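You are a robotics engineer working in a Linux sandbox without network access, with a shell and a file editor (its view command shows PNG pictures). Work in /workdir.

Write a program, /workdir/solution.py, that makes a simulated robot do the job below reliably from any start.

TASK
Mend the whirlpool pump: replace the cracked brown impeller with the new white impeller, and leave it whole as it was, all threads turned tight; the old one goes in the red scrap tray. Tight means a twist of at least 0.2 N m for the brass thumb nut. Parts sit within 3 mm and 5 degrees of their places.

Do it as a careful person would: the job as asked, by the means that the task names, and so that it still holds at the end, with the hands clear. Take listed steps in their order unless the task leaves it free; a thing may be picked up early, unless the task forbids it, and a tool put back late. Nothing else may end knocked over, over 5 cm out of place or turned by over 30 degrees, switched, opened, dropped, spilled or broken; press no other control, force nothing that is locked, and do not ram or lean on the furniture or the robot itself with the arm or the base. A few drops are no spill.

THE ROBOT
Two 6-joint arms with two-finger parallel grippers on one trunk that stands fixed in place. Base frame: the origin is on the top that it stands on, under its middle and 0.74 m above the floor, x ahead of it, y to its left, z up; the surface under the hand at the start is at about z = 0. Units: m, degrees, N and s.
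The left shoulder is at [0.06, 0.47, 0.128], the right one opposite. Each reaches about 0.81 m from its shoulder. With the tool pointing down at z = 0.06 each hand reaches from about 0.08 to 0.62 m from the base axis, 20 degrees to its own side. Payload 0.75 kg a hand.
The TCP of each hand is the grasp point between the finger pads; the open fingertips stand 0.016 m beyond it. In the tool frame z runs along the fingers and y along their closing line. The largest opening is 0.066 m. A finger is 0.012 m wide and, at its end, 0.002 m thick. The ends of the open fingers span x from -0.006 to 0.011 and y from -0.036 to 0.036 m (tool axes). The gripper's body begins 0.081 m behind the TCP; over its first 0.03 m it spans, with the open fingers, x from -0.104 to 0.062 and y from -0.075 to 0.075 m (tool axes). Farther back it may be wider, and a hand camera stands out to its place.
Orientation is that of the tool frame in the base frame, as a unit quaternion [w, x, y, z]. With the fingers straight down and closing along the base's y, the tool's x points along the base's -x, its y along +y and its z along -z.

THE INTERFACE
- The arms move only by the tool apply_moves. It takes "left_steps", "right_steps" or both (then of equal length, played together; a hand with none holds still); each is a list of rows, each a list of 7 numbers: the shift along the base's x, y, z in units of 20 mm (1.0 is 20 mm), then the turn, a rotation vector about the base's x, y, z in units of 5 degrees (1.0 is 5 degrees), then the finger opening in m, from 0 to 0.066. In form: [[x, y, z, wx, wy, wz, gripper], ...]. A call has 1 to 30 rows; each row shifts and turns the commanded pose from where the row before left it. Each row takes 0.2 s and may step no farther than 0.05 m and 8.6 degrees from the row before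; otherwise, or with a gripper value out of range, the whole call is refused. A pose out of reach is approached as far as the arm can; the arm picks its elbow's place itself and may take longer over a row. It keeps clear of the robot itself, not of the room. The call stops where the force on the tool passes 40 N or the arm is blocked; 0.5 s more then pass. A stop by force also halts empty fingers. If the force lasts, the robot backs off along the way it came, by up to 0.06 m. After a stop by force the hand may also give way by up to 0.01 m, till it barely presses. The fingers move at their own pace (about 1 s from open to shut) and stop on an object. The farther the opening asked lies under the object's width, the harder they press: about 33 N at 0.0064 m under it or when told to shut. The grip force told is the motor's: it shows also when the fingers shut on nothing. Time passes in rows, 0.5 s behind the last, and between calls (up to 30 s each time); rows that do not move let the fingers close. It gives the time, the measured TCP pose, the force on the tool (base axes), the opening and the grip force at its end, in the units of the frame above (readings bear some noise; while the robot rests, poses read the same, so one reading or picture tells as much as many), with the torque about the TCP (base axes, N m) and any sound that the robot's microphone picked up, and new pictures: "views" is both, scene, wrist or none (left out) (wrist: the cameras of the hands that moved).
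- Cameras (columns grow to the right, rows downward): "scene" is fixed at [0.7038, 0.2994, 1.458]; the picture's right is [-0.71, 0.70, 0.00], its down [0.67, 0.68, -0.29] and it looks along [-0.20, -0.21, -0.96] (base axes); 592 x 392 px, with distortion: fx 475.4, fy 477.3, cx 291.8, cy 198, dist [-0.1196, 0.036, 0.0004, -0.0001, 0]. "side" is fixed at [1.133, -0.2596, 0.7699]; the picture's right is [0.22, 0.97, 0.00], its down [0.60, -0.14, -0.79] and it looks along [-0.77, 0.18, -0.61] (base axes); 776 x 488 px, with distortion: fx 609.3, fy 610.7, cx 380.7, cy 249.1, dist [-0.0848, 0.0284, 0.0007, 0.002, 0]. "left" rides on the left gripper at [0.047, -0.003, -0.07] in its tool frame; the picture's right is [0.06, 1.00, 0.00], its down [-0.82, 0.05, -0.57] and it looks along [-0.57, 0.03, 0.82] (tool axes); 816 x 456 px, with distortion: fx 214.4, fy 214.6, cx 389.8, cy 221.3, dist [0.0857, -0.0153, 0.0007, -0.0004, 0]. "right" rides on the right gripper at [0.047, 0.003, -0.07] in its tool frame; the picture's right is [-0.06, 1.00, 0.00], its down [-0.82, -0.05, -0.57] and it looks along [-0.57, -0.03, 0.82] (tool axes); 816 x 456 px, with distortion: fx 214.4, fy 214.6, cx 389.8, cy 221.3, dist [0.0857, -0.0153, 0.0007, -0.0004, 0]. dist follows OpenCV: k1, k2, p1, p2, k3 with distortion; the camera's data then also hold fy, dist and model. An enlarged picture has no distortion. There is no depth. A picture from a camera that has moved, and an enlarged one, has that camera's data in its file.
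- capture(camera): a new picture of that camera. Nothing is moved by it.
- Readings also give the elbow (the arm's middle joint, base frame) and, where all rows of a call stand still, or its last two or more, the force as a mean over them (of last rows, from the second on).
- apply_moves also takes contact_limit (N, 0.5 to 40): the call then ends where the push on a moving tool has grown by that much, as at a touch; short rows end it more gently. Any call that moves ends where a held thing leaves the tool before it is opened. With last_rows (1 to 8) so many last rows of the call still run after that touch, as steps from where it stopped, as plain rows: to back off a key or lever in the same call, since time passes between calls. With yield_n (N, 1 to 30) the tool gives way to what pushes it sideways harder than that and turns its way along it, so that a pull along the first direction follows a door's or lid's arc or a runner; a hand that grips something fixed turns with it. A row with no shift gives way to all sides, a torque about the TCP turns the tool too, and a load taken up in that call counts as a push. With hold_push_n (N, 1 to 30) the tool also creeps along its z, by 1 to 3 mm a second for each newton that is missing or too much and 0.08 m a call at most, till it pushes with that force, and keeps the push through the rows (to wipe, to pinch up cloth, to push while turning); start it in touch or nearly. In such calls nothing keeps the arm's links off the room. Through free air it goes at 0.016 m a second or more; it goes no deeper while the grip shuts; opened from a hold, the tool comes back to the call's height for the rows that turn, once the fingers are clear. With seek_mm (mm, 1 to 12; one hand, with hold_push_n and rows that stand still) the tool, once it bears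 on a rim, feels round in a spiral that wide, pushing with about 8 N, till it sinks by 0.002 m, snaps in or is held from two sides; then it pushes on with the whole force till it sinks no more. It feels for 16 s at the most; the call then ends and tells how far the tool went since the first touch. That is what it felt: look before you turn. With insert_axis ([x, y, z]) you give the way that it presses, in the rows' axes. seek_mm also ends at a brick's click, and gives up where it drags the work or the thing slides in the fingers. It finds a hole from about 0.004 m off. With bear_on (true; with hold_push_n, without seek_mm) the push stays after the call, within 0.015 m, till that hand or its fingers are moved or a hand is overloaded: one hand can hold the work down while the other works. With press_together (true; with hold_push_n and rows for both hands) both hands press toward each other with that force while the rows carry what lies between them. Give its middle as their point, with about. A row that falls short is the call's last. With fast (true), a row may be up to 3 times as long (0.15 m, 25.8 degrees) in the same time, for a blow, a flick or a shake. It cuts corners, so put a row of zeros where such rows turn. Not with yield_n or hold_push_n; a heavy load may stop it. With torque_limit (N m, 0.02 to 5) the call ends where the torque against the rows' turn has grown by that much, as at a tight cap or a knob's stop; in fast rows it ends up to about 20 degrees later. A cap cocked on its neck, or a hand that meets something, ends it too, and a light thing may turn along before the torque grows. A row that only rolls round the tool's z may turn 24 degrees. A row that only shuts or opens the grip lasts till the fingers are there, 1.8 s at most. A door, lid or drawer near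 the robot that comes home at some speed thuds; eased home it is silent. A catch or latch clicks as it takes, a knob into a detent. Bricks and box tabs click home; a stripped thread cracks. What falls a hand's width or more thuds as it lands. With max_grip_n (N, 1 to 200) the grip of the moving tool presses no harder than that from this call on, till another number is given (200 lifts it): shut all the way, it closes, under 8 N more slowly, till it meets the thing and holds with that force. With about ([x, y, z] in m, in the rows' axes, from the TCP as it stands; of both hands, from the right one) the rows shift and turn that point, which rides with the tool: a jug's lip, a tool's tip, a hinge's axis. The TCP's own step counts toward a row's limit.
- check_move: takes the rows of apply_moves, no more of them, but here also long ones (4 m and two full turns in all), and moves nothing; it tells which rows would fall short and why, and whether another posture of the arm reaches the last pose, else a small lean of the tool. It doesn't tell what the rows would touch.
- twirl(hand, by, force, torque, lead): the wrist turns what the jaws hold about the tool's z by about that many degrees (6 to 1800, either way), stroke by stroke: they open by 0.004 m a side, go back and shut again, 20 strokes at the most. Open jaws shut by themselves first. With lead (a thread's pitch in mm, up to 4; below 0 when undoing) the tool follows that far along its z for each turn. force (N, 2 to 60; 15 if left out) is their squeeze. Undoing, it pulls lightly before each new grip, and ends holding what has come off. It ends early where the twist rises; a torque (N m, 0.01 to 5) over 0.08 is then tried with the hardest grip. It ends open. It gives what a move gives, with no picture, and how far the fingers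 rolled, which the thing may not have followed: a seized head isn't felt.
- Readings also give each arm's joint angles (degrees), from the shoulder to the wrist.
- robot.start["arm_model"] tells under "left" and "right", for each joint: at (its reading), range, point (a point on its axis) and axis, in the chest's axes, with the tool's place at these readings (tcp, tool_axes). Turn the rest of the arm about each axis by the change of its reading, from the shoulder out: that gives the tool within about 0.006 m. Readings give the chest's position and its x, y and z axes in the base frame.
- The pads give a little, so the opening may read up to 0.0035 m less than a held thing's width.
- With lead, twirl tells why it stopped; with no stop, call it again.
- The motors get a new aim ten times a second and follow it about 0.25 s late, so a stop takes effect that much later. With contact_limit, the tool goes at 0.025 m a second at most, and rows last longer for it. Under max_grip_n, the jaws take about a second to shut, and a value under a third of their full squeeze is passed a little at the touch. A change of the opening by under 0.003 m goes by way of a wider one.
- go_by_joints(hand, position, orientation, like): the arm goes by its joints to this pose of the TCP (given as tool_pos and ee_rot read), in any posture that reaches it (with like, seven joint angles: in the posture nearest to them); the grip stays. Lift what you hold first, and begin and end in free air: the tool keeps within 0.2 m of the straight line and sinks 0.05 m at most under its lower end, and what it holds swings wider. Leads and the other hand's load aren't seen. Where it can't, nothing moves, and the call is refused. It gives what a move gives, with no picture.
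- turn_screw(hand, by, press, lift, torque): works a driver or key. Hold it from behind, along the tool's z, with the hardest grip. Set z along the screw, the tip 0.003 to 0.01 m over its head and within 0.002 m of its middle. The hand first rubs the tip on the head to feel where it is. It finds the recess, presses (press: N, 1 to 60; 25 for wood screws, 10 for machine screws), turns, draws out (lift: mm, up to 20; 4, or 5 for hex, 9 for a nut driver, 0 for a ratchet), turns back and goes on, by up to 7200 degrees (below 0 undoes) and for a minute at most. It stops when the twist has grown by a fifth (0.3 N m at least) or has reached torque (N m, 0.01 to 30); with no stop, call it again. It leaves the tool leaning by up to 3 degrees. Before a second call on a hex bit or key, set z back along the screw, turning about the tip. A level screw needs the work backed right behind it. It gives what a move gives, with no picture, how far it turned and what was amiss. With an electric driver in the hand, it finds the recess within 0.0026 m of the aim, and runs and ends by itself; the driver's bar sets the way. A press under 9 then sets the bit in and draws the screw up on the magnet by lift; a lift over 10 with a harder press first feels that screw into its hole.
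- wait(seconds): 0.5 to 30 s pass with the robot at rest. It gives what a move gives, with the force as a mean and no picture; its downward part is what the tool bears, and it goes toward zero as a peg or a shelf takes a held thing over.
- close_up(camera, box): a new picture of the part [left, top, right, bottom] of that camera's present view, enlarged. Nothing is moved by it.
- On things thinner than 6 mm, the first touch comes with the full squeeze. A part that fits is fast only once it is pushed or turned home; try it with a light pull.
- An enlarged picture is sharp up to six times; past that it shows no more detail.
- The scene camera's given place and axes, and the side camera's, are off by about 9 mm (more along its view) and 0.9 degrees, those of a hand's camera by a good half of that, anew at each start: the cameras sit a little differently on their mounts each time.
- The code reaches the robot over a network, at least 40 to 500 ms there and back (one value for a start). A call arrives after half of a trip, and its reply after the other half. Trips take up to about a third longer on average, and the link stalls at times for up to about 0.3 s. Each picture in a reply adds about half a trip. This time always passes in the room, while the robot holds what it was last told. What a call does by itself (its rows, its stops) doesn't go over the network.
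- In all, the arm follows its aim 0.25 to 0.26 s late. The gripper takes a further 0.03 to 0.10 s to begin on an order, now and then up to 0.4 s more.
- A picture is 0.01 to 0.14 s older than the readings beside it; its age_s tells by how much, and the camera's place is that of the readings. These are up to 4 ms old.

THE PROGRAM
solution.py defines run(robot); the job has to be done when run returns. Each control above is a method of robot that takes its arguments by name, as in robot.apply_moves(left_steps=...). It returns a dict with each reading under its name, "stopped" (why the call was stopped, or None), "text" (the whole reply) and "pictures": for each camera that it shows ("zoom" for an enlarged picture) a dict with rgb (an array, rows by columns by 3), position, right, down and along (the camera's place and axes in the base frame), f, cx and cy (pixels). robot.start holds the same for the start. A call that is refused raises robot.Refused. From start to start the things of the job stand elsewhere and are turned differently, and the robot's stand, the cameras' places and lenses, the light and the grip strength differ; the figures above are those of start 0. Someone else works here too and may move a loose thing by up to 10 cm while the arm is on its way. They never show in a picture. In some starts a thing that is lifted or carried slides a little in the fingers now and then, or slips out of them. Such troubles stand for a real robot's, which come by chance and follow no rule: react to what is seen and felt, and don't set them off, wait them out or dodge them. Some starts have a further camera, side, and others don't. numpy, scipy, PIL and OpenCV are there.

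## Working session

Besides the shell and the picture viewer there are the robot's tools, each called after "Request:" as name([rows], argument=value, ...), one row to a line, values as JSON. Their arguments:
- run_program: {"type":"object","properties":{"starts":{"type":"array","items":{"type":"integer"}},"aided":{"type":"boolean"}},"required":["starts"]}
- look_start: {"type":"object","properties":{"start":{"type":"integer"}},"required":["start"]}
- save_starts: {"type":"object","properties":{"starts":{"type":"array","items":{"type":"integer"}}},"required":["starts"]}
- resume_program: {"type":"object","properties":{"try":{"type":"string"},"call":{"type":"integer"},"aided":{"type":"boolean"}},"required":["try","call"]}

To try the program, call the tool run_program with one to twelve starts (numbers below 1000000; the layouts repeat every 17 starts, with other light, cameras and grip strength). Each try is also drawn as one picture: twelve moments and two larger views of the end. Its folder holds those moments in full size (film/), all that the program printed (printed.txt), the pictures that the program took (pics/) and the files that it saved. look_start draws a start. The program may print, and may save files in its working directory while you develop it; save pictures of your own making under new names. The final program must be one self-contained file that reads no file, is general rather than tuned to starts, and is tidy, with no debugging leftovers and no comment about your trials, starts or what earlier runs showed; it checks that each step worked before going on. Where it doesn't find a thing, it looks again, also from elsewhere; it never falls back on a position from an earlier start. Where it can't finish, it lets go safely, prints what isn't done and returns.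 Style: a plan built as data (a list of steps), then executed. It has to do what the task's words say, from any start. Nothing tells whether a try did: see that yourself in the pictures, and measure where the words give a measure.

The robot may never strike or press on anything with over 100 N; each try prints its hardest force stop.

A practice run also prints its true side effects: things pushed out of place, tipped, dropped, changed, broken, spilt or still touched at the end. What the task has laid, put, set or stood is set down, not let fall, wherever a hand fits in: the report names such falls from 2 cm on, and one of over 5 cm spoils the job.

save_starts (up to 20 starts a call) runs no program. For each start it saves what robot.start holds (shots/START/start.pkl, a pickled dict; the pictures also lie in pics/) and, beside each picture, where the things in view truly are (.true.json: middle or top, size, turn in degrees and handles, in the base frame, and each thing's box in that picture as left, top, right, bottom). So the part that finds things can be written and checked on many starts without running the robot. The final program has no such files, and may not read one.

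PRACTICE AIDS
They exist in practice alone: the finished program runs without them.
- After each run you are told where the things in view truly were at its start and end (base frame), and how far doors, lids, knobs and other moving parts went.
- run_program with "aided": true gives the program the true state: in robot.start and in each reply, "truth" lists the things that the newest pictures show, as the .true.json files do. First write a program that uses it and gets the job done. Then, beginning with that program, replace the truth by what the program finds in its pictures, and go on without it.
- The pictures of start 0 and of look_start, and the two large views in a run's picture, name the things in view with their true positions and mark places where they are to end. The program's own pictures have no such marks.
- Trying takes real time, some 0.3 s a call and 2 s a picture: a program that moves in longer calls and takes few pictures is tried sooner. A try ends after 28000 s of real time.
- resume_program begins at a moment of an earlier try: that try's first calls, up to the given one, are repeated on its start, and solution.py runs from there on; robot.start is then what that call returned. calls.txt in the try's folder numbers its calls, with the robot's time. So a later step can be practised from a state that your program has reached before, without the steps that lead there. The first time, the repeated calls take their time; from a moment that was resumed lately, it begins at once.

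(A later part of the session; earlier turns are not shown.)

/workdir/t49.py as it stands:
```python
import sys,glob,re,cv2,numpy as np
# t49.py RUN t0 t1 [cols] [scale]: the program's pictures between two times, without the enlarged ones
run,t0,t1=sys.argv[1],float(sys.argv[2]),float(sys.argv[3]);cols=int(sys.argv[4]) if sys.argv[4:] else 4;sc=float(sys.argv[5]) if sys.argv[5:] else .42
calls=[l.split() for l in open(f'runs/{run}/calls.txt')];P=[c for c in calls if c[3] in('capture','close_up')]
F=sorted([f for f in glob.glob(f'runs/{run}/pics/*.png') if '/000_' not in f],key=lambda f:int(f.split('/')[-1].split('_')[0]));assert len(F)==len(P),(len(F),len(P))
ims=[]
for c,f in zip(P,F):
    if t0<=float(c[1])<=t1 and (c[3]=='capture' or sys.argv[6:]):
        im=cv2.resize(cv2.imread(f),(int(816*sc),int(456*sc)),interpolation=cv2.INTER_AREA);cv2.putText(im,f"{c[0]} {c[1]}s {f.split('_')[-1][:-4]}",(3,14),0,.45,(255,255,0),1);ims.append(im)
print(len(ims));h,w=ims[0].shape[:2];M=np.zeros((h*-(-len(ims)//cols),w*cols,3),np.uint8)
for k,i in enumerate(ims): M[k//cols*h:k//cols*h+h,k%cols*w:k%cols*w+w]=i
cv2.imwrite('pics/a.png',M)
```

Request:
run_program(starts=[1030,1114,1115,1116,1117,1118,1119,1120,1121], aided=false)

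```text
start 1030: the program ran to its end; ended at 1449 s after 1045 calls; force stops 0; side effects: none; picture: runs/045_start1030/film.png
truly, at the start (base frame, m): pump motor middle [0.337, 0.067, 0.081], turned 112.0 degrees; pump cover middle [0.337, 0.067, 0.167], turned 112.0 degrees; new white impeller middle [0.513, -0.134, 0.02], turned -141.0 degrees; brass thumb nut middle [0.265, 0.038, 0.16], turned 112.0 degrees; brass thumb nut middle [0.389, 0.009, 0.16], turned 112.0 degrees; brass thumb nut middle [0.334, 0.145, 0.16], turned 112.0 degrees; cracked brown impeller middle [0.337, 0.067, 0.155], turned 112.0 degrees; scrap top [0.041, 0.21, 0.004], turned 156.0 degrees; red scrap tray middle [0.041, 0.21, 0.015], turned 156.0 degrees; green spares tray middle [0.521, -0.176, 0.007], turned 132.0 degrees; pump leaflet middle [0.443, -0.39, 0.133], turned 134.0 degrees
truly, at the end (base frame, m): pump motor middle [0.337, 0.067, 0.081], turned 112.0 degrees; pump cover middle [0.337, 0.067, 0.167], turned 112.0 degrees; new white impeller middle [0.337, 0.067, 0.155], turned -127.0 degrees; brass thumb nut middle [0.265, 0.038, 0.16], turned -93.0 degrees; brass thumb nut middle [0.389, 0.009, 0.16], turned 130.0 degrees; brass thumb nut middle [0.334, 0.145, 0.16], turned -56.0 degrees; cracked brown impeller middle [0.037, 0.22, 0.02], turned 74.0 degrees; scrap top [0.041, 0.21, 0.004], turned 156.0 degrees; pump leaflet middle [0.443, -0.39, 0.133], turned 134.0 degrees; yellow t-shirt middle [0.277, -0.573, 0.034]
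find the pump and the things round it
unscrew the first nut and lay it aside
unscrew the second nut and lay it aside
unscrew the third nut and lay it aside
lift the cover off and lay it aside
pull the brown impeller off and put it in the red tray
push the white impeller onto the shaft
put the cover back
screw the first nut on tight
  the first nut is tight at 0.40 N m
screw the second nut on tight
  the second nut is tight at 0.45 N m
screw the third nut on tight
  the third nut is tight at 0.39 N m
take the hands away
The pump is mended.

start 1114: the program ran to its end; ended at 1465 s after 931 calls; force stops 0; side effects: none; picture: runs/045_start1114/film.png
truly, at the start (base frame, m): pump motor middle [0.234, -0.069, 0.081], turned 177.0 degrees; pump cover middle [0.234, -0.068, 0.167], turned 177.0 degrees; new white impeller middle [0.517, -0.246, 0.02], turned -14.0 degrees; brass thumb nut middle [0.23, -0.147, 0.16], turned 177.0 degrees; brass thumb nut middle [0.308, -0.046, 0.16], turned 177.0 degrees; brass thumb nut middle [0.162, -0.039, 0.16], turned 177.0 degrees; cracked brown impeller middle [0.234, -0.069, 0.155], turned 177.0 degrees; scrap top [0.099, 0.185, 0.004], turned 168.0 degrees; pump leaflet middle [0.414, -0.407, 0.133], turned 129.0 degrees; green spares tray middle [0.524, -0.21, 0.007], turned 129.0 degrees
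truly, at the end (base frame, m): pump motor middle [0.234, -0.07, 0.081], turned 177.0 degrees; pump cover middle [0.234, -0.07, 0.167], turned 177.0 degrees; new white impeller middle [0.234, -0.07, 0.155], turned 54.0 degrees; brass thumb nut middle [0.23, -0.148, 0.16], turned -1.0 degrees; brass thumb nut middle [0.309, -0.047, 0.16], turned 160.0 degrees; brass thumb nut middle [0.163, -0.039, 0.16], turned -155.0 degrees; cracked brown impeller middle [0.098, 0.183, 0.02], turned 169.0 degrees; scrap top [0.099, 0.185, 0.004], turned 168.0 degrees; pump leaflet middle [0.414, -0.407, 0.133], turned 129.0 degrees; yellow t-shirt middle [0.277, -0.573, 0.034]
find the pump and the things round it
unscrew the first nut and lay it aside
unscrew the second nut and lay it aside
unscrew the third nut and lay it aside
lift the cover off and lay it aside
pull the brown impeller off and put it in the red tray
push the white impeller onto the shaft
put the cover back
screw the first nut on tight
  the first nut is tight at 0.37 N m
screw the second nut on tight
  the second nut is tight at 0.41 N m
screw the third nut on tight
  the third nut is tight at 0.38 N m
take the hands away
The pump is mended.

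start 1115: the program ran to its end; ended at 1444 s after 1004 calls; force stops 0; side effects: none; picture: runs/045_start1115/film.png
truly, at the start (base frame, m): pump motor middle [0.337, 0.067, 0.081], turned 112.0 degrees; pump cover middle [0.337, 0.067, 0.167], turned 112.0 degrees; new white impeller middle [0.513, -0.134, 0.02], turned -141.0 degrees; brass thumb nut middle [0.265, 0.038, 0.16], turned 112.0 degrees; brass thumb nut middle [0.389, 0.009, 0.16], turned 112.0 degrees; brass thumb nut middle [0.334, 0.145, 0.16], turned 112.0 degrees; cracked brown impeller middle [0.337, 0.067, 0.155], turned 112.0 degrees; red scrap tray middle [0.041, 0.21, 0.015], turned 156.0 degrees; green spares tray middle [0.521, -0.176, 0.007], turned 132.0 degrees; pump leaflet middle [0.443, -0.39, 0.133], turned 134.0 degrees
truly, at the end (base frame, m): pump motor middle [0.336, 0.067, 0.081], turned 112.0 degrees; pump cover middle [0.336, 0.068, 0.167], turned 112.0 degrees; new white impeller middle [0.336, 0.067, 0.155], turned -128.0 degrees; brass thumb nut middle [0.264, 0.039, 0.16], turned -80.0 degrees; brass thumb nut middle [0.388, 0.009, 0.16], turned 102.0 degrees; brass thumb nut middle [0.334, 0.145, 0.16], turned -77.0 degrees; cracked brown impeller middle [0.038, 0.22, 0.02], turned 75.0 degrees; scrap top [0.041, 0.21, 0.004], turned 156.0 degrees; pump leaflet middle [0.443, -0.39, 0.133], turned 134.0 degrees; yellow t-shirt middle [0.277, -0.573, 0.034]
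find the pump and the things round it
unscrew the first nut and lay it aside
unscrew the second nut and lay it aside
unscrew the third nut and lay it aside
lift the cover off and lay it aside
pull the brown impeller off and put it in the red tray
push the white impeller onto the shaft
put the cover back
screw the first nut on tight
  the first nut is tight at 0.46 N m
screw the second nut on tight
  the second nut is tight at 0.37 N m
screw the third nut on tight
  the third nut is tight at 0.39 N m
take the hands away
The pump is mended.

start 1116: the program ran to its end; ended at 1652 s after 925 calls; force stops 0; side effects: none; picture: runs/045_start1116/film.png
truly, at the start (base frame, m): pump motor middle [0.253, 0.021, 0.081], turned 107.0 degrees; pump cover middle [0.253, 0.022, 0.167], turned 107.0 degrees; new white impeller middle [0.49, -0.197, 0.02], turned 172.0 degrees; brass thumb nut middle [0.178, -0.001, 0.16], turned 107.0 degrees; brass thumb nut middle [0.299, -0.041, 0.16], turned 107.0 degrees; brass thumb nut middle [0.257, 0.099, 0.16], turned 107.0 degrees; cracked brown impeller middle [0.253, 0.021, 0.155], turned 107.0 degrees; scrap top [0.07, 0.239, 0.004], turned 103.0 degrees; pump leaflet middle [0.385, -0.382, 0.133], turned 140.0 degrees; red scrap tray middle [0.07, 0.239, 0.015], turned 103.0 degrees; green spares tray middle [0.497, -0.167, 0.007], turned 129.0 degrees
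truly, at the end (base frame, m): pump motor middle [0.253, 0.021, 0.081], turned 107.0 degrees; pump cover middle [0.254, 0.021, 0.167], turned 107.0 degrees; new white impeller middle [0.253, 0.021, 0.155], turned -132.0 degrees; brass thumb nut middle [0.178, -0.002, 0.16], turned 97.0 degrees; brass thumb nut middle [0.3, -0.041, 0.16], turned -66.0 degrees; brass thumb nut middle [0.257, 0.099, 0.16], turned -63.0 degrees; cracked brown impeller middle [0.07, 0.238, 0.02], turned 85.0 degrees; scrap top [0.07, 0.239, 0.004], turned 103.0 degrees; pump leaflet middle [0.385, -0.382, 0.133], turned 140.0 degrees; yellow t-shirt middle [0.277, -0.573, 0.034]
find the pump and the things round it
unscrew the first nut and lay it aside
unscrew the second nut and lay it aside
unscrew the third nut and lay it aside
lift the cover off and lay it aside
pull the brown impeller off and put it in the red tray
push the white impeller onto the shaft
put the cover back
screw the first nut on tight
  the first nut is tight at 0.41 N m
screw the second nut on tight
  the second nut is tight at 0.37 N m
screw the third nut on tight
  the third nut is tight at 0.37 N m
take the hands away
The pump is mended.

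start 1117: the program ran to its end; ended at 1388 s after 956 calls; force stops 0; side effects: none; picture: runs/045_start1117/film.png
truly, at the start (base frame, m): pump motor middle [0.176, -0.008, 0.081], turned -76.0 degrees; pump cover middle [0.175, -0.008, 0.167], turned -76.0 degrees; new white impeller middle [0.241, 0.181, 0.016], turned 150.0 degrees; brass thumb nut middle [0.251, 0.011, 0.16], turned -76.0 degrees; brass thumb nut middle [0.132, 0.057, 0.16], turned -76.0 degrees; brass thumb nut middle [0.168, -0.085, 0.16], turned -76.0 degrees; cracked brown impeller middle [0.176, -0.008, 0.155], turned -76.0 degrees; scrap top [0.217, -0.238, 0.004], turned -82.0 degrees; red scrap tray middle [0.217, -0.238, 0.015], turned -82.0 degrees; pump leaflet middle [0.426, 0.373, 0.133], turned -88.0 degrees; green spares tray middle [0.222, 0.369, 0.007], turned -98.0 degrees
truly, at the end (base frame, m): pump motor middle [0.176, -0.007, 0.081], turned -76.0 degrees; pump cover middle [0.176, -0.007, 0.167], turned -75.0 degrees; new white impeller middle [0.176, -0.007, 0.155], turned 104.0 degrees; brass thumb nut middle [0.252, 0.012, 0.16], turned -47.0 degrees; brass thumb nut middle [0.132, 0.057, 0.16], turned 64.0 degrees; brass thumb nut middle [0.168, -0.085, 0.16], turned 143.0 degrees; cracked brown impeller middle [0.216, -0.234, 0.02], turned -101.0 degrees; scrap top [0.217, -0.238, 0.004], turned -82.0 degrees; pump leaflet middle [0.426, 0.373, 0.133], turned -88.0 degrees; green spares tray middle [0.222, 0.369, 0.007], turned -98.0 degrees; red scrap tray middle [0.217, -0.238, 0.015], turned -82.0 degrees
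find the pump and the things round it
unscrew the first nut and lay it aside
unscrew the second nut and lay it aside
unscrew the third nut and lay it aside
lift the cover off and lay it aside
pull the brown impeller off and put it in the red tray
push the white impeller onto the shaft
put the cover back
screw the first nut on tight
  the first nut is tight at 0.40 N m
screw the second nut on tight
  the second nut is tight at 0.41 N m
screw the third nut on tight
  the third nut is tight at 0.40 N m
take the hands away
The pump is mended.

start 1118: the program ran to its end; ended at 1536 s after 945 calls; force stops 0; side effects: none; picture: runs/045_start1118/film.png
truly, at the start (base frame, m): pump motor middle [0.191, -0.05, 0.081], turned 123.0 degrees; pump cover middle [0.192, -0.05, 0.167], turned 123.0 degrees; new white impeller middle [0.472, -0.052, 0.016], turned -157.0 degrees; brass thumb nut middle [0.126, -0.093, 0.16], turned 123.0 degrees; brass thumb nut middle [0.254, -0.096, 0.16], turned 123.0 degrees; brass thumb nut middle [0.173, 0.026, 0.16], turned 123.0 degrees; cracked brown impeller middle [0.191, -0.05, 0.155], turned 123.0 degrees; scrap top [0.089, 0.254, 0.004], turned 137.0 degrees; pump leaflet middle [0.386, -0.376, 0.133], turned 138.0 degrees; red scrap tray middle [0.089, 0.254, 0.015], turned 137.0 degrees; green spares tray middle [0.525, -0.188, 0.007], turned 149.0 degrees
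truly, at the end (base frame, m): pump motor middle [0.191, -0.05, 0.081], turned 124.0 degrees; pump cover middle [0.192, -0.05, 0.167], turned 125.0 degrees; new white impeller middle [0.191, -0.05, 0.155], turned -116.0 degrees; brass thumb nut middle [0.126, -0.093, 0.16], turned -48.0 degrees; brass thumb nut middle [0.254, -0.096, 0.16], turned -50.0 degrees; brass thumb nut middle [0.173, 0.026, 0.16], turned -70.0 degrees; cracked brown impeller middle [0.09, 0.251, 0.02], turned 119.0 degrees; scrap top [0.089, 0.254, 0.004], turned 137.0 degrees; pump leaflet middle [0.386, -0.376, 0.133], turned 138.0 degrees; yellow t-shirt middle [0.277, -0.573, 0.034]; red scrap tray middle [0.089, 0.254, 0.015], turned 137.0 degrees
find the pump and the things round it
unscrew the first nut and lay it aside
unscrew the second nut and lay it aside
unscrew the third nut and lay it aside
lift the cover off and lay it aside
pull the brown impeller off and put it in the red tray
push the white impeller onto the shaft
put the cover back
screw the first nut on tight
  the first nut is tight at 0.39 N m
screw the second nut on tight
  the second nut is tight at 0.37 N m
screw the third nut on tight
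  the third nut is tight at 0.42 N m
take the hands away
The pump is mended.

start 1119: the program ran to its end; ended at 1694 s after 973 calls; force stops 0; side effects: none; picture: runs/045_start1119/film.png
truly, at the start (base frame, m): pump motor middle [0.174, -0.099, 0.081], turned 126.0 degrees; pump cover middle [0.174, -0.099, 0.167], turned 126.0 degrees; new white impeller middle [0.561, -0.07, 0.016], turned 133.0 degrees; brass thumb nut middle [0.111, -0.145, 0.16], turned 126.0 degrees; brass thumb nut middle [0.238, -0.143, 0.16], turned 126.0 degrees; brass thumb nut middle [0.152, -0.024, 0.16], turned 126.0 degrees; cracked brown impeller middle [0.174, -0.099, 0.155], turned 126.0 degrees; scrap top [0.383, 0.039, 0.004], turned 138.0 degrees; pump leaflet middle [0.395, -0.424, 0.133], turned 140.0 degrees; green spares tray middle [0.511, -0.254, 0.007], turned 134.0 degrees; red scrap tray middle [0.383, 0.039, 0.015], turned 138.0 degrees
truly, at the end (base frame, m): pump motor middle [0.174, -0.099, 0.081], turned 126.0 degrees; pump cover middle [0.174, -0.098, 0.167], turned 126.0 degrees; new white impeller middle [0.174, -0.099, 0.155], turned 66.0 degrees; brass thumb nut middle [0.111, -0.145, 0.16], turned -40.0 degrees; brass thumb nut middle [0.238, -0.143, 0.16], turned -73.0 degrees; brass thumb nut middle [0.152, -0.024, 0.16], turned 167.0 degrees; cracked brown impeller middle [0.371, 0.026, 0.02], turned 88.0 degrees; scrap top [0.384, 0.039, 0.004], turned 138.0 degrees; pump leaflet middle [0.395, -0.424, 0.133], turned 140.0 degrees; yellow t-shirt middle [0.277, -0.644, 0.034]; green spares tray middle [0.511, -0.254, 0.007], turned 134.0 degrees
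find the pump and the things round it
unscrew the first nut and lay it aside
unscrew the second nut and lay it aside
unscrew the third nut and lay it aside
lift the cover off and lay it aside
pull the brown impeller off and put it in the red tray
push the white impeller onto the shaft
put the cover back
screw the first nut on tight
  the first nut is tight at 0.39 N m
screw the second nut on tight
  the second nut is tight at 0.41 N m
screw the third nut on tight
  the third nut is tight at 0.36 N m
take the hands away
The pump is mended.

start 1120: the program ran to its end; ended at 1572 s after 949 calls; force stops 0; side effects: none; picture: runs/045_start1120/film.png
truly, at the start (base frame, m): pump motor middle [0.217, -0.006, 0.081], turned -51.0 degrees; pump cover middle [0.217, -0.006, 0.167], turned -51.0 degrees; new white impeller middle [0.261, 0.325, 0.02], turned -167.0 degrees; brass thumb nut middle [0.278, 0.043, 0.16], turned -51.0 degrees; brass thumb nut middle [0.15, 0.034, 0.16], turned -51.0 degrees; brass thumb nut middle [0.242, -0.08, 0.16], turned -51.0 degrees; cracked brown impeller middle [0.217, -0.006, 0.155], turned -51.0 degrees; scrap top [0.25, -0.247, 0.004], turned -93.0 degrees; red scrap tray middle [0.25, -0.247, 0.015], turned -93.0 degrees; green spares tray middle [0.236, 0.345, 0.007], turned -97.0 degrees; pump leaflet middle [0.449, 0.38, 0.133], turned -93.0 degrees
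truly, at the end (base frame, m): pump motor middle [0.217, -0.006, 0.081], turned -51.0 degrees; pump cover middle [0.218, -0.006, 0.167], turned -51.0 degrees; new white impeller middle [0.217, -0.006, 0.155], turned 129.0 degrees; brass thumb nut middle [0.278, 0.043, 0.16], turned 138.0 degrees; brass thumb nut middle [0.15, 0.034, 0.16], turned 144.0 degrees; brass thumb nut middle [0.242, -0.08, 0.16], turned 121.0 degrees; cracked brown impeller middle [0.248, -0.248, 0.02], turned -74.0 degrees; scrap top [0.25, -0.247, 0.004], turned -93.0 degrees; pump leaflet middle [0.449, 0.38, 0.133], turned -93.0 degrees; green spares tray middle [0.236, 0.345, 0.007], turned -97.0 degrees; red scrap tray middle [0.25, -0.247, 0.015], turned -93.0 degrees
find the pump and the things round it
unscrew the first nut and lay it aside
unscrew the second nut and lay it aside
unscrew the third nut and lay it aside
lift the cover off and lay it aside
pull the brown impeller off and put it in the red tray
push the white impeller onto the shaft
put the cover back
screw the first nut on tight
  the first nut is tight at 0.40 N m
screw the second nut on tight
  the second nut is tight at 0.43 N m
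screw the third nut on tight
  the third nut is tight at 0.38 N m
take the hands away
The pump is mended.

start 1121: the program ran to its end; ended at 1495 s after 988 calls; force stops 0; side effects: none; picture: runs/045_start1121/film.png
truly, at the start (base frame, m): pump motor middle [0.26, -0.054, 0.081], turned 176.0 degrees; pump cover middle [0.26, -0.054, 0.167], turned 176.0 degrees; new white impeller middle [0.508, -0.018, 0.016], turned -156.0 degrees; brass thumb nut middle [0.254, -0.132, 0.16], turned 176.0 degrees; brass thumb nut middle [0.335, -0.033, 0.16], turned 176.0 degrees; brass thumb nut middle [0.189, -0.022, 0.16], turned 176.0 degrees; cracked brown impeller middle [0.26, -0.054, 0.155], turned 176.0 degrees; scrap top [0.05, 0.215, 0.004], turned 104.0 degrees; red scrap tray middle [0.05, 0.215, 0.015], turned 104.0 degrees; green spares tray middle [0.514, -0.182, 0.007], turned 139.0 degrees; pump leaflet middle [0.448, -0.39, 0.133], turned 135.0 degrees
truly, at the end (base frame, m): pump motor middle [0.261, -0.056, 0.081], turned 175.0 degrees; pump cover middle [0.261, -0.056, 0.167], turned 175.0 degrees; new white impeller middle [0.261, -0.056, 0.155], turned 177.0 degrees; brass thumb nut middle [0.254, -0.134, 0.16], turned 15.0 degrees; brass thumb nut middle [0.336, -0.036, 0.16], turned -30.0 degrees; brass thumb nut middle [0.19, -0.023, 0.16], turned -154.0 degrees; cracked brown impeller middle [0.05, 0.22, 0.02], turned 166.0 degrees; scrap top [0.05, 0.215, 0.004], turned 104.0 degrees; pump leaflet middle [0.448, -0.39, 0.133], turned 135.0 degrees; yellow t-shirt middle [0.277, -0.573, 0.034]
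find the pump and the things round it
unscrew the first nut and lay it aside
unscrew the second nut and lay it aside
unscrew the third nut and lay it aside
lift the cover off and lay it aside
pull the brown impeller off and put it in the red tray
push the white impeller onto the shaft
put the cover back
screw the first nut on tight
  the first nut is tight at 0.36 N m
screw the second nut on tight
  the second nut is tight at 0.37 N m
screw the third nut on tight
  the third nut is tight at 0.37 N m
take the hands away
The pump is mended.
```

View /workdir/runs/045_start1119/film.png

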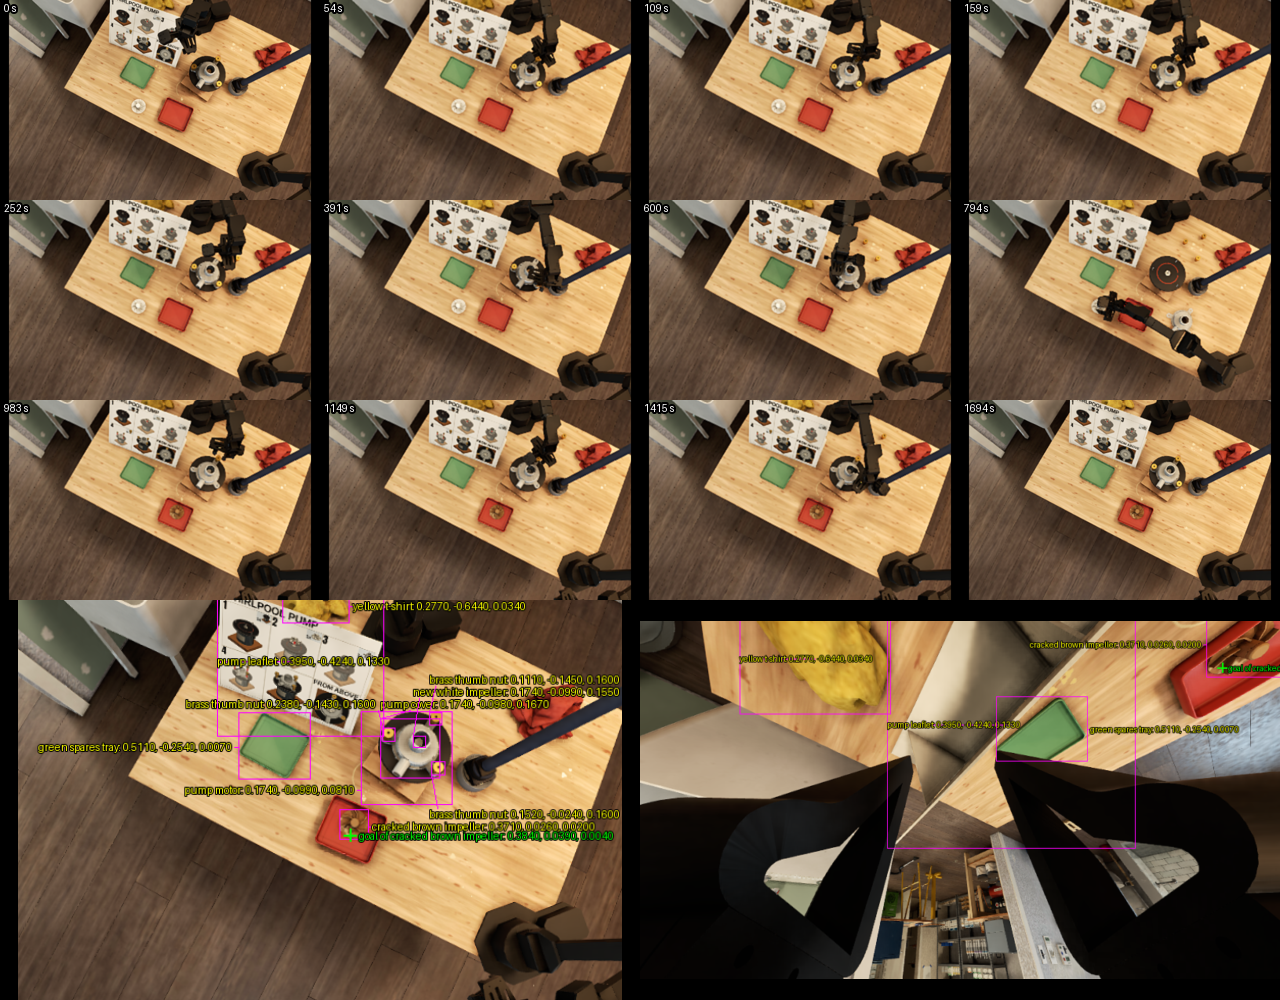

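Request:
run_program(starts=[1105,1106,1107,1108,1109,1110,1111,1112,1113], aided=false)

```text
start 1105: the program ran to its end; ended at 699 s after 413 calls; force stops 0; side effects: wp cover is still touched; picture: runs/046_start1105/film.png
truly, at the start (base frame, m): pump motor middle [0.295, 0.034, 0.081], turned 119.0 degrees; pump cover middle [0.295, 0.034, 0.167], turned 119.0 degrees; new white impeller middle [0.561, -0.096, 0.016], turned -178.0 degrees; brass thumb nut middle [0.227, -0.004, 0.16], turned 119.0 degrees; brass thumb nut middle [0.354, -0.017, 0.16], turned 119.0 degrees; brass thumb nut middle [0.283, 0.111, 0.16], turned 119.0 degrees; cracked brown impeller middle [0.295, 0.034, 0.155], turned 119.0 degrees; scrap top [0.098, 0.16, 0.004], turned 150.0 degrees; red scrap tray middle [0.098, 0.16, 0.015], turned 150.0 degrees; pump leaflet middle [0.378, -0.398, 0.133], turned 140.0 degrees; green spares tray middle [0.516, -0.248, 0.007], turned 135.0 degrees
truly, at the end (base frame, m): pump motor middle [0.295, 0.034, 0.081], turned 119.0 degrees; pump cover middle [0.122, -0.331, 0.572], turned 116.0 degrees; new white impeller middle [0.561, -0.096, 0.016], turned -178.0 degrees; brass thumb nut middle [0.153, -0.095, 0.019], turned 10.0 degrees; brass thumb nut middle [0.387, -0.123, 0.019], turned -28.0 degrees; brass thumb nut middle [0.266, 0.267, 0.019], turned 10.0 degrees; cracked brown impeller middle [0.295, 0.034, 0.155], turned 119.0 degrees; scrap top [0.098, 0.16, 0.004], turned 150.0 degrees
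find the pump and the things round it
unscrew the first nut and lay it aside
unscrew the second nut and lay it aside
unscrew the third nut and lay it aside
lift the cover off and lay it aside
  there is no room to put the cover down
  there is no room to put the cover down
  there is no room to put the cover down
  there is no room to put the cover down
  there is no room to put the cover down
  there is no room to put the cover down
  there is no room to put the cover down
  there is no room to put the cover down
  there is no room to put the cover down
  there is no room to put the cover down
  there is no room to put the cover down
  there is no room to put the cover down
  there is no room to put the cover down
  there is no room to put the cover down
  there is no room to put the cover down
  there is no room to put the cover down
  there is no room to put the cover down
  there is no room to put the cover down
  there is no room to put the cover down
  there is no room to put the cover down
Not done: lift the cover off and lay it aside; pull the brown impeller off and put it in the red tray; push the white impeller onto the shaft; put the cover back; screw the first nut on tight; screw the second nut on tight; screw the third nut on tight; take the hands away

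start 1106: the program ran to its end; ended at 1295 s after 908 calls; force stops 0; side effects: none; picture: runs/046_start1106/film.png
truly, at the start (base frame, m): pump motor middle [0.313, 0.068, 0.081], turned 121.0 degrees; pump cover middle [0.313, 0.068, 0.167], turned 121.0 degrees; new white impeller middle [0.489, -0.131, 0.02], turned -72.0 degrees; brass thumb nut middle [0.246, 0.027, 0.16], turned 121.0 degrees; brass thumb nut middle [0.374, 0.019, 0.16], turned 121.0 degrees; brass thumb nut middle [0.298, 0.144, 0.16], turned 121.0 degrees; cracked brown impeller middle [0.313, 0.068, 0.155], turned 121.0 degrees; scrap top [0.067, 0.193, 0.004], turned 126.0 degrees; pump leaflet middle [0.368, -0.354, 0.133], turned 128.0 degrees; green spares tray middle [0.469, -0.146, 0.007], turned 129.0 degrees; red scrap tray middle [0.067, 0.193, 0.015], turned 126.0 degrees
truly, at the end (base frame, m): pump motor middle [0.313, 0.068, 0.081], turned 121.0 degrees; pump cover middle [0.313, 0.068, 0.167], turned 122.0 degrees; new white impeller middle [0.313, 0.068, 0.155], turned -59.0 degrees; brass thumb nut middle [0.246, 0.027, 0.16], turned 113.0 degrees; brass thumb nut middle [0.374, 0.019, 0.16], turned -45.0 degrees; brass thumb nut middle [0.297, 0.144, 0.16], turned -70.0 degrees; cracked brown impeller middle [0.066, 0.192, 0.02], turned 88.0 degrees; scrap top [0.067, 0.193, 0.004], turned 126.0 degrees; pump leaflet middle [0.368, -0.354, 0.133], turned 128.0 degrees; yellow t-shirt middle [0.277, -0.573, 0.034]
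find the pump and the things round it
unscrew the first nut and lay it aside
unscrew the second nut and lay it aside
unscrew the third nut and lay it aside
lift the cover off and lay it aside
pull the brown impeller off and put it in the red tray
push the white impeller onto the shaft
put the cover back
screw the first nut on tight
  the first nut is tight at 0.41 N m
screw the second nut on tight
  the second nut is tight at 0.37 N m
screw the third nut on tight
  the third nut is tight at 0.39 N m
take the hands away
The pump is mended.

start 1107: the program ran to its end; ended at 1547 s after 955 calls; force stops 0; side effects: none; picture: runs/046_start1107/film.png
truly, at the start (base frame, m): pump motor middle [0.277, -0.017, 0.081], turned 147.0 degrees; pump cover middle [0.277, -0.016, 0.167], turned 147.0 degrees; new white impeller middle [0.404, 0.173, 0.016], turned 73.0 degrees; brass thumb nut middle [0.234, -0.082, 0.16], turned 147.0 degrees; brass thumb nut middle [0.353, -0.035, 0.16], turned 147.0 degrees; brass thumb nut middle [0.23, 0.046, 0.16], turned 147.0 degrees; cracked brown impeller middle [0.277, -0.017, 0.155], turned 147.0 degrees; scrap top [0.063, 0.2, 0.004], turned 169.0 degrees; pump leaflet middle [0.428, -0.406, 0.133], turned 140.0 degrees; yellow t-shirt middle [0.277, -0.573, 0.034]; red scrap tray middle [0.063, 0.2, 0.015], turned 169.0 degrees
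truly, at the end (base frame, m): pump motor middle [0.277, -0.017, 0.081], turned 147.0 degrees; pump cover middle [0.278, -0.017, 0.167], turned 146.0 degrees; new white impeller middle [0.277, -0.017, 0.155], turned 28.0 degrees; brass thumb nut middle [0.234, -0.083, 0.16], turned -8.0 degrees; brass thumb nut middle [0.353, -0.035, 0.16], turned 144.0 degrees; brass thumb nut middle [0.231, 0.045, 0.16], turned -58.0 degrees; cracked brown impeller middle [0.063, 0.199, 0.02], turned 130.0 degrees; scrap top [0.063, 0.2, 0.004], turned 169.0 degrees; pump leaflet middle [0.428, -0.406, 0.133], turned 140.0 degrees; yellow t-shirt middle [0.277, -0.573, 0.034]
find the pump and the things round it
unscrew the first nut and lay it aside
unscrew the second nut and lay it aside
unscrew the third nut and lay it aside
lift the cover off and lay it aside
pull the brown impeller off and put it in the red tray
push the white impeller onto the shaft
put the cover back
screw the first nut on tight
  the first nut is tight at 0.38 N m
screw the second nut on tight
  the second nut is tight at 0.44 N m
screw the third nut on tight
  the third nut is tight at 0.38 N m
take the hands away
The pump is mended.

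start 1108: the program ran to its end; ended at 1407 s after 978 calls; force stops 0; side effects: none; picture: runs/046_start1108/film.png
truly, at the start (base frame, m): pump motor middle [0.242, -0.046, 0.081], turned -170.0 degrees; pump cover middle [0.242, -0.045, 0.167], turned -170.0 degrees; new white impeller middle [0.475, -0.101, 0.016], turned 38.0 degrees; brass thumb nut middle [0.256, -0.122, 0.16], turned -170.0 degrees; brass thumb nut middle [0.309, -0.006, 0.16], turned -170.0 degrees; brass thumb nut middle [0.165, -0.032, 0.16], turned -170.0 degrees; cracked brown impeller middle [0.242, -0.046, 0.155], turned -170.0 degrees; scrap top [0.066, 0.158, 0.004], turned 151.0 degrees; red scrap tray middle [0.066, 0.158, 0.015], turned 151.0 degrees; green spares tray middle [0.516, -0.248, 0.007], turned 135.0 degrees; pump leaflet middle [0.435, -0.459, 0.133], turned 129.0 degrees
truly, at the end (base frame, m): pump motor middle [0.242, -0.044, 0.081], turned -169.0 degrees; pump cover middle [0.242, -0.043, 0.167], turned -169.0 degrees; new white impeller middle [0.242, -0.044, 0.155], turned 71.0 degrees; brass thumb nut middle [0.257, -0.121, 0.16], turned 6.0 degrees; brass thumb nut middle [0.309, -0.005, 0.16], turned 75.0 degrees; brass thumb nut middle [0.165, -0.032, 0.16], turned 30.0 degrees; cracked brown impeller middle [0.066, 0.158, 0.02], turned 171.0 degrees; scrap top [0.066, 0.158, 0.004], turned 151.0 degrees; pump leaflet middle [0.435, -0.459, 0.133], turned 129.0 degrees; yellow t-shirt middle [0.277, -0.644, 0.034]
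find the pump and the things round it
unscrew the first nut and lay it aside
unscrew the second nut and lay it aside
unscrew the third nut and lay it aside
lift the cover off and lay it aside
pull the brown impeller off and put it in the red tray
push the white impeller onto the shaft
put the cover back
screw the first nut on tight
  the first nut is tight at 0.43 N m
screw the second nut on tight
  the second nut is tight at 0.39 N m
screw the third nut on tight
  the third nut is tight at 0.41 N m
take the hands away
The pump is mended.

start 1109: the program ran to its end; ended at 1353 s after 934 calls; force stops 0; side effects: none; picture: runs/046_start1109/film.png
truly, at the start (base frame, m): pump motor middle [0.166, 0.075, 0.081], turned -94.0 degrees; pump cover middle [0.166, 0.075, 0.167], turned -94.0 degrees; new white impeller middle [0.192, 0.267, 0.02], turned -64.0 degrees; brass thumb nut middle [0.244, 0.07, 0.16], turned -94.0 degrees; brass thumb nut middle [0.144, 0.15, 0.16], turned -94.0 degrees; brass thumb nut middle [0.135, 0.004, 0.16], turned -94.0 degrees; cracked brown impeller middle [0.166, 0.075, 0.155], turned -94.0 degrees; scrap top [0.208, -0.276, 0.004], turned -77.0 degrees; pump leaflet middle [0.395, 0.332, 0.133], turned -88.0 degrees; green spares tray middle [0.195, 0.293, 0.007], turned -88.0 degrees; red scrap tray middle [0.208, -0.276, 0.015], turned -77.0 degrees; yellow t-shirt middle [0.61, 0.401, 0.034]; red t-shirt middle [0.62, -0.381, 0.034]
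truly, at the end (base frame, m): pump motor middle [0.166, 0.075, 0.081], turned -94.0 degrees; pump cover middle [0.166, 0.076, 0.167], turned -93.0 degrees; new white impeller middle [0.166, 0.075, 0.155], turned -89.0 degrees; brass thumb nut middle [0.244, 0.071, 0.16], turned -63.0 degrees; brass thumb nut middle [0.144, 0.15, 0.16], turned 141.0 degrees; brass thumb nut middle [0.135, 0.004, 0.16], turned -145.0 degrees; cracked brown impeller middle [0.209, -0.275, 0.02], turned -117.0 degrees; scrap top [0.208, -0.276, 0.004], turned -77.0 degrees; pump leaflet middle [0.395, 0.332, 0.133], turned -88.0 degrees; green spares tray middle [0.195, 0.293, 0.007], turned -88.0 degrees; red scrap tray middle [0.208, -0.276, 0.015], turned -77.0 degrees; yellow t-shirt middle [0.61, 0.401, 0.034]
find the pump and the things round it
unscrew the first nut and lay it aside
unscrew the second nut and lay it aside
unscrew the third nut and lay it aside
lift the cover off and lay it aside
pull the brown impeller off and put it in the red tray
push the white impeller onto the shaft
put the cover back
screw the first nut on tight
  the first nut is tight at 0.40 N m
screw the second nut on tight
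  the second nut is tight at 0.43 N m
screw the third nut on tight
  the third nut is tight at 0.37 N m
take the hands away
The pump is mended.

start 1110: the program ran to its end; ended at 1495 s after 1029 calls; force stops 0; side effects: none; picture: runs/046_start1110/film.png
truly, at the start (base frame, m): pump motor middle [0.379, 0.065, 0.081], turned 125.0 degrees; pump cover middle [0.38, 0.065, 0.167], turned 125.0 degrees; new white impeller middle [0.515, -0.139, 0.02], turned -85.0 degrees; brass thumb nut middle [0.315, 0.021, 0.16], turned 125.0 degrees; brass thumb nut middle [0.443, 0.02, 0.16], turned 125.0 degrees; brass thumb nut middle [0.36, 0.141, 0.16], turned 125.0 degrees; cracked brown impeller middle [0.379, 0.065, 0.155], turned 125.0 degrees; scrap top [0.049, 0.231, 0.004], turned 141.0 degrees; pump leaflet middle [0.403, -0.331, 0.133], turned 136.0 degrees; red scrap tray middle [0.049, 0.231, 0.015], turned 141.0 degrees; green spares tray middle [0.516, -0.177, 0.007], turned 135.0 degrees
truly, at the end (base frame, m): pump motor middle [0.379, 0.065, 0.081], turned 124.0 degrees; pump cover middle [0.38, 0.065, 0.167], turned 124.0 degrees; new white impeller middle [0.379, 0.065, 0.155], turned -55.0 degrees; brass thumb nut middle [0.315, 0.021, 0.16], turned 38.0 degrees; brass thumb nut middle [0.442, 0.019, 0.16], turned -26.0 degrees; brass thumb nut middle [0.36, 0.14, 0.16], turned -45.0 degrees; cracked brown impeller middle [0.049, 0.229, 0.02], turned 83.0 degrees; scrap top [0.049, 0.231, 0.004], turned 141.0 degrees; pump leaflet middle [0.403, -0.331, 0.133], turned 136.0 degrees; yellow t-shirt middle [0.277, -0.573, 0.034]
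find the pump and the things round it
unscrew the first nut and lay it aside
unscrew the second nut and lay it aside
unscrew the third nut and lay it aside
lift the cover off and lay it aside
pull the brown impeller off and put it in the red tray
push the white impeller onto the shaft
put the cover back
screw the first nut on tight
  the first nut is tight at 0.36 N m
screw the second nut on tight
  the second nut is tight at 0.49 N m
screw the third nut on tight
  the third nut is tight at 0.36 N m
take the hands away
The pump is mended.

start 1111: the simulator could not run this start; take another

start 1112: the program ran to its end; ended at 2035 s after 1075 calls; force stops 0; side effects: none; picture: runs/046_start1112/film.png
truly, at the start (base frame, m): pump motor middle [0.32, 0.042, 0.081], turned 97.0 degrees; pump cover middle [0.32, 0.042, 0.167], turned 97.0 degrees; new white impeller middle [0.488, -0.08, 0.016], turned -160.0 degrees; brass thumb nut middle [0.242, 0.032, 0.16], turned 97.0 degrees; brass thumb nut middle [0.355, -0.028, 0.16], turned 97.0 degrees; brass thumb nut middle [0.337, 0.118, 0.16], turned 97.0 degrees; cracked brown impeller middle [0.32, 0.042, 0.155], turned 97.0 degrees; scrap top [0.089, 0.145, 0.004], turned 129.0 degrees; red scrap tray middle [0.089, 0.145, 0.015], turned 129.0 degrees; green spares tray middle [0.535, -0.271, 0.007], turned 127.0 degrees; pump leaflet middle [0.373, -0.451, 0.133], turned 131.0 degrees
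truly, at the end (base frame, m): pump motor middle [0.32, 0.042, 0.081], turned 97.0 degrees; pump cover middle [0.321, 0.041, 0.167], turned 97.0 degrees; new white impeller middle [0.32, 0.042, 0.155], turned -137.0 degrees; brass thumb nut middle [0.242, 0.032, 0.16], turned -67.0 degrees; brass thumb nut middle [0.355, -0.028, 0.16], turned 28.0 degrees; brass thumb nut middle [0.337, 0.118, 0.16], turned -81.0 degrees; cracked brown impeller middle [0.089, 0.148, 0.02], turned 73.0 degrees; scrap top [0.089, 0.145, 0.004], turned 129.0 degrees; pump leaflet middle [0.373, -0.451, 0.133], turned 131.0 degrees; yellow t-shirt middle [0.277, -0.644, 0.034]
find the pump and the things round it
unscrew the first nut and lay it aside
unscrew the second nut and lay it aside
unscrew the third nut and lay it aside
  the third nut slipped out of the fingers
lift the cover off and lay it aside
pull the brown impeller off and put it in the red tray
push the white impeller onto the shaft
put the cover back
screw the first nut on tight
  the first nut is tight at 0.37 N m
screw the second nut on tight
  the second nut is tight at 0.43 N m
screw the third nut on tight
  the third nut is tight at 0.41 N m
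take the hands away
The pump is mended.

start 1113: the program ran to its end; ended at 1604 s after 1048 calls; force stops 0; side effects: none; picture: runs/046_start1113/film.png
truly, at the start (base frame, m): pump motor middle [0.301, -0.052, 0.081], turned -178.0 degrees; pump cover middle [0.301, -0.052, 0.167], turned -178.0 degrees; new white impeller middle [0.486, -0.253, 0.02], turned -139.0 degrees; brass thumb nut middle [0.304, -0.13, 0.16], turned -178.0 degrees; brass thumb nut middle [0.373, -0.022, 0.16], turned -178.0 degrees; brass thumb nut middle [0.227, -0.029, 0.16], turned -178.0 degrees; cracked brown impeller middle [0.301, -0.052, 0.155], turned -178.0 degrees; scrap top [0.104, 0.15, 0.004], turned 154.0 degrees; red scrap tray middle [0.104, 0.15, 0.015], turned 154.0 degrees; pump leaflet middle [0.428, -0.457, 0.133], turned 142.0 degrees; green spares tray middle [0.516, -0.248, 0.007], turned 135.0 degrees
truly, at the end (base frame, m): pump motor middle [0.302, -0.053, 0.081], turned -178.0 degrees; pump cover middle [0.303, -0.052, 0.167], turned -178.0 degrees; new white impeller middle [0.302, -0.053, 0.155], turned -118.0 degrees; brass thumb nut middle [0.304, -0.131, 0.16], turned 7.0 degrees; brass thumb nut middle [0.374, -0.024, 0.16], turned 39.0 degrees; brass thumb nut middle [0.227, -0.029, 0.16], turned -14.0 degrees; cracked brown impeller middle [0.105, 0.154, 0.02], turned -145.0 degrees; scrap top [0.104, 0.151, 0.004], turned 154.0 degrees; pump leaflet middle [0.428, -0.457, 0.133], turned 142.0 degrees; yellow t-shirt middle [0.277, -0.644, 0.034]; green spares tray middle [0.514, -0.249, 0.007], turned 135.0 degrees
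find the pump and the things round it
unscrew the first nut and lay it aside
unscrew the second nut and lay it aside
unscrew the third nut and lay it aside
lift the cover off and lay it aside
pull the brown impeller off and put it in the red tray
push the white impeller onto the shaft
put the cover back
screw the first nut on tight
  the first nut is tight at 0.42 N m
screw the second nut on tight
  the second nut is tight at 0.37 N m
screw the third nut on tight
  the third nut slipped out of the fingers
  the third nut is tight at 0.35 N m
take the hands away
The pump is mended.
```

```bash
cd /workdir && md5sum solution.py && export OMP_NUM_THREADS=1 && python3 t49.py 046_start1105 560 700 4 0.42; tail -32 runs/046_start1105/calls.txt | tr '\n' ';'; ls runs/046_start1105/pics | grep scene.png; for d in runs/045_start1114 runs/046_start1106 runs/046_start1112; do ls -l --time-style=full-iso $d/pics/000_scene.png $d/film.png | awk '{print $7,$9}'; done
```

```text
1c5d7dfd895cd7dadadf4dac2d255778  solution.py
21
382 653.6 s close_up;383 661.2 s apply_moves;384 661.4 s capture;385 664.7 s apply_moves;386 667.0 s apply_moves;387 667.2 s capture;388 668.7 s apply_moves;389 669.8 s apply_moves;390 670.0 s capture;391 672.0 s apply_moves;392 672.9 s apply_moves;393 673.9 s apply_moves;394 674.8 s apply_moves;395 675.7 s apply_moves;396 676.6 s apply_moves;397 676.8 s capture;398 680.0 s apply_moves;399 680.3 s capture;400 682.1 s apply_moves;401 682.4 s capture;402 684.3 s apply_moves;403 684.5 s capture;404 686.4 s apply_moves;405 686.6 s capture;406 688.6 s apply_moves;407 688.8 s capture;408 690.8 s apply_moves;409 692.6 s apply_moves;410 695.0 s apply_moves;411 696.8 s apply_moves;412 697.7 s apply_moves;413 698.6 s apply_moves;000_scene.png
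006_scene.png
014_scene.png
00:00:00.000000000 runs/045_start1114/film.png
00:00:00.000000000 runs/045_start1114/pics/000_scene.png
00:00:00.000000000 runs/046_start1106/film.png
00:00:00.000000000 runs/046_start1106/pics/000_scene.png
00:00:00.000000000 runs/046_start1112/film.png
00:00:00.000000000 runs/046_start1112/pics/000_scene.png
```

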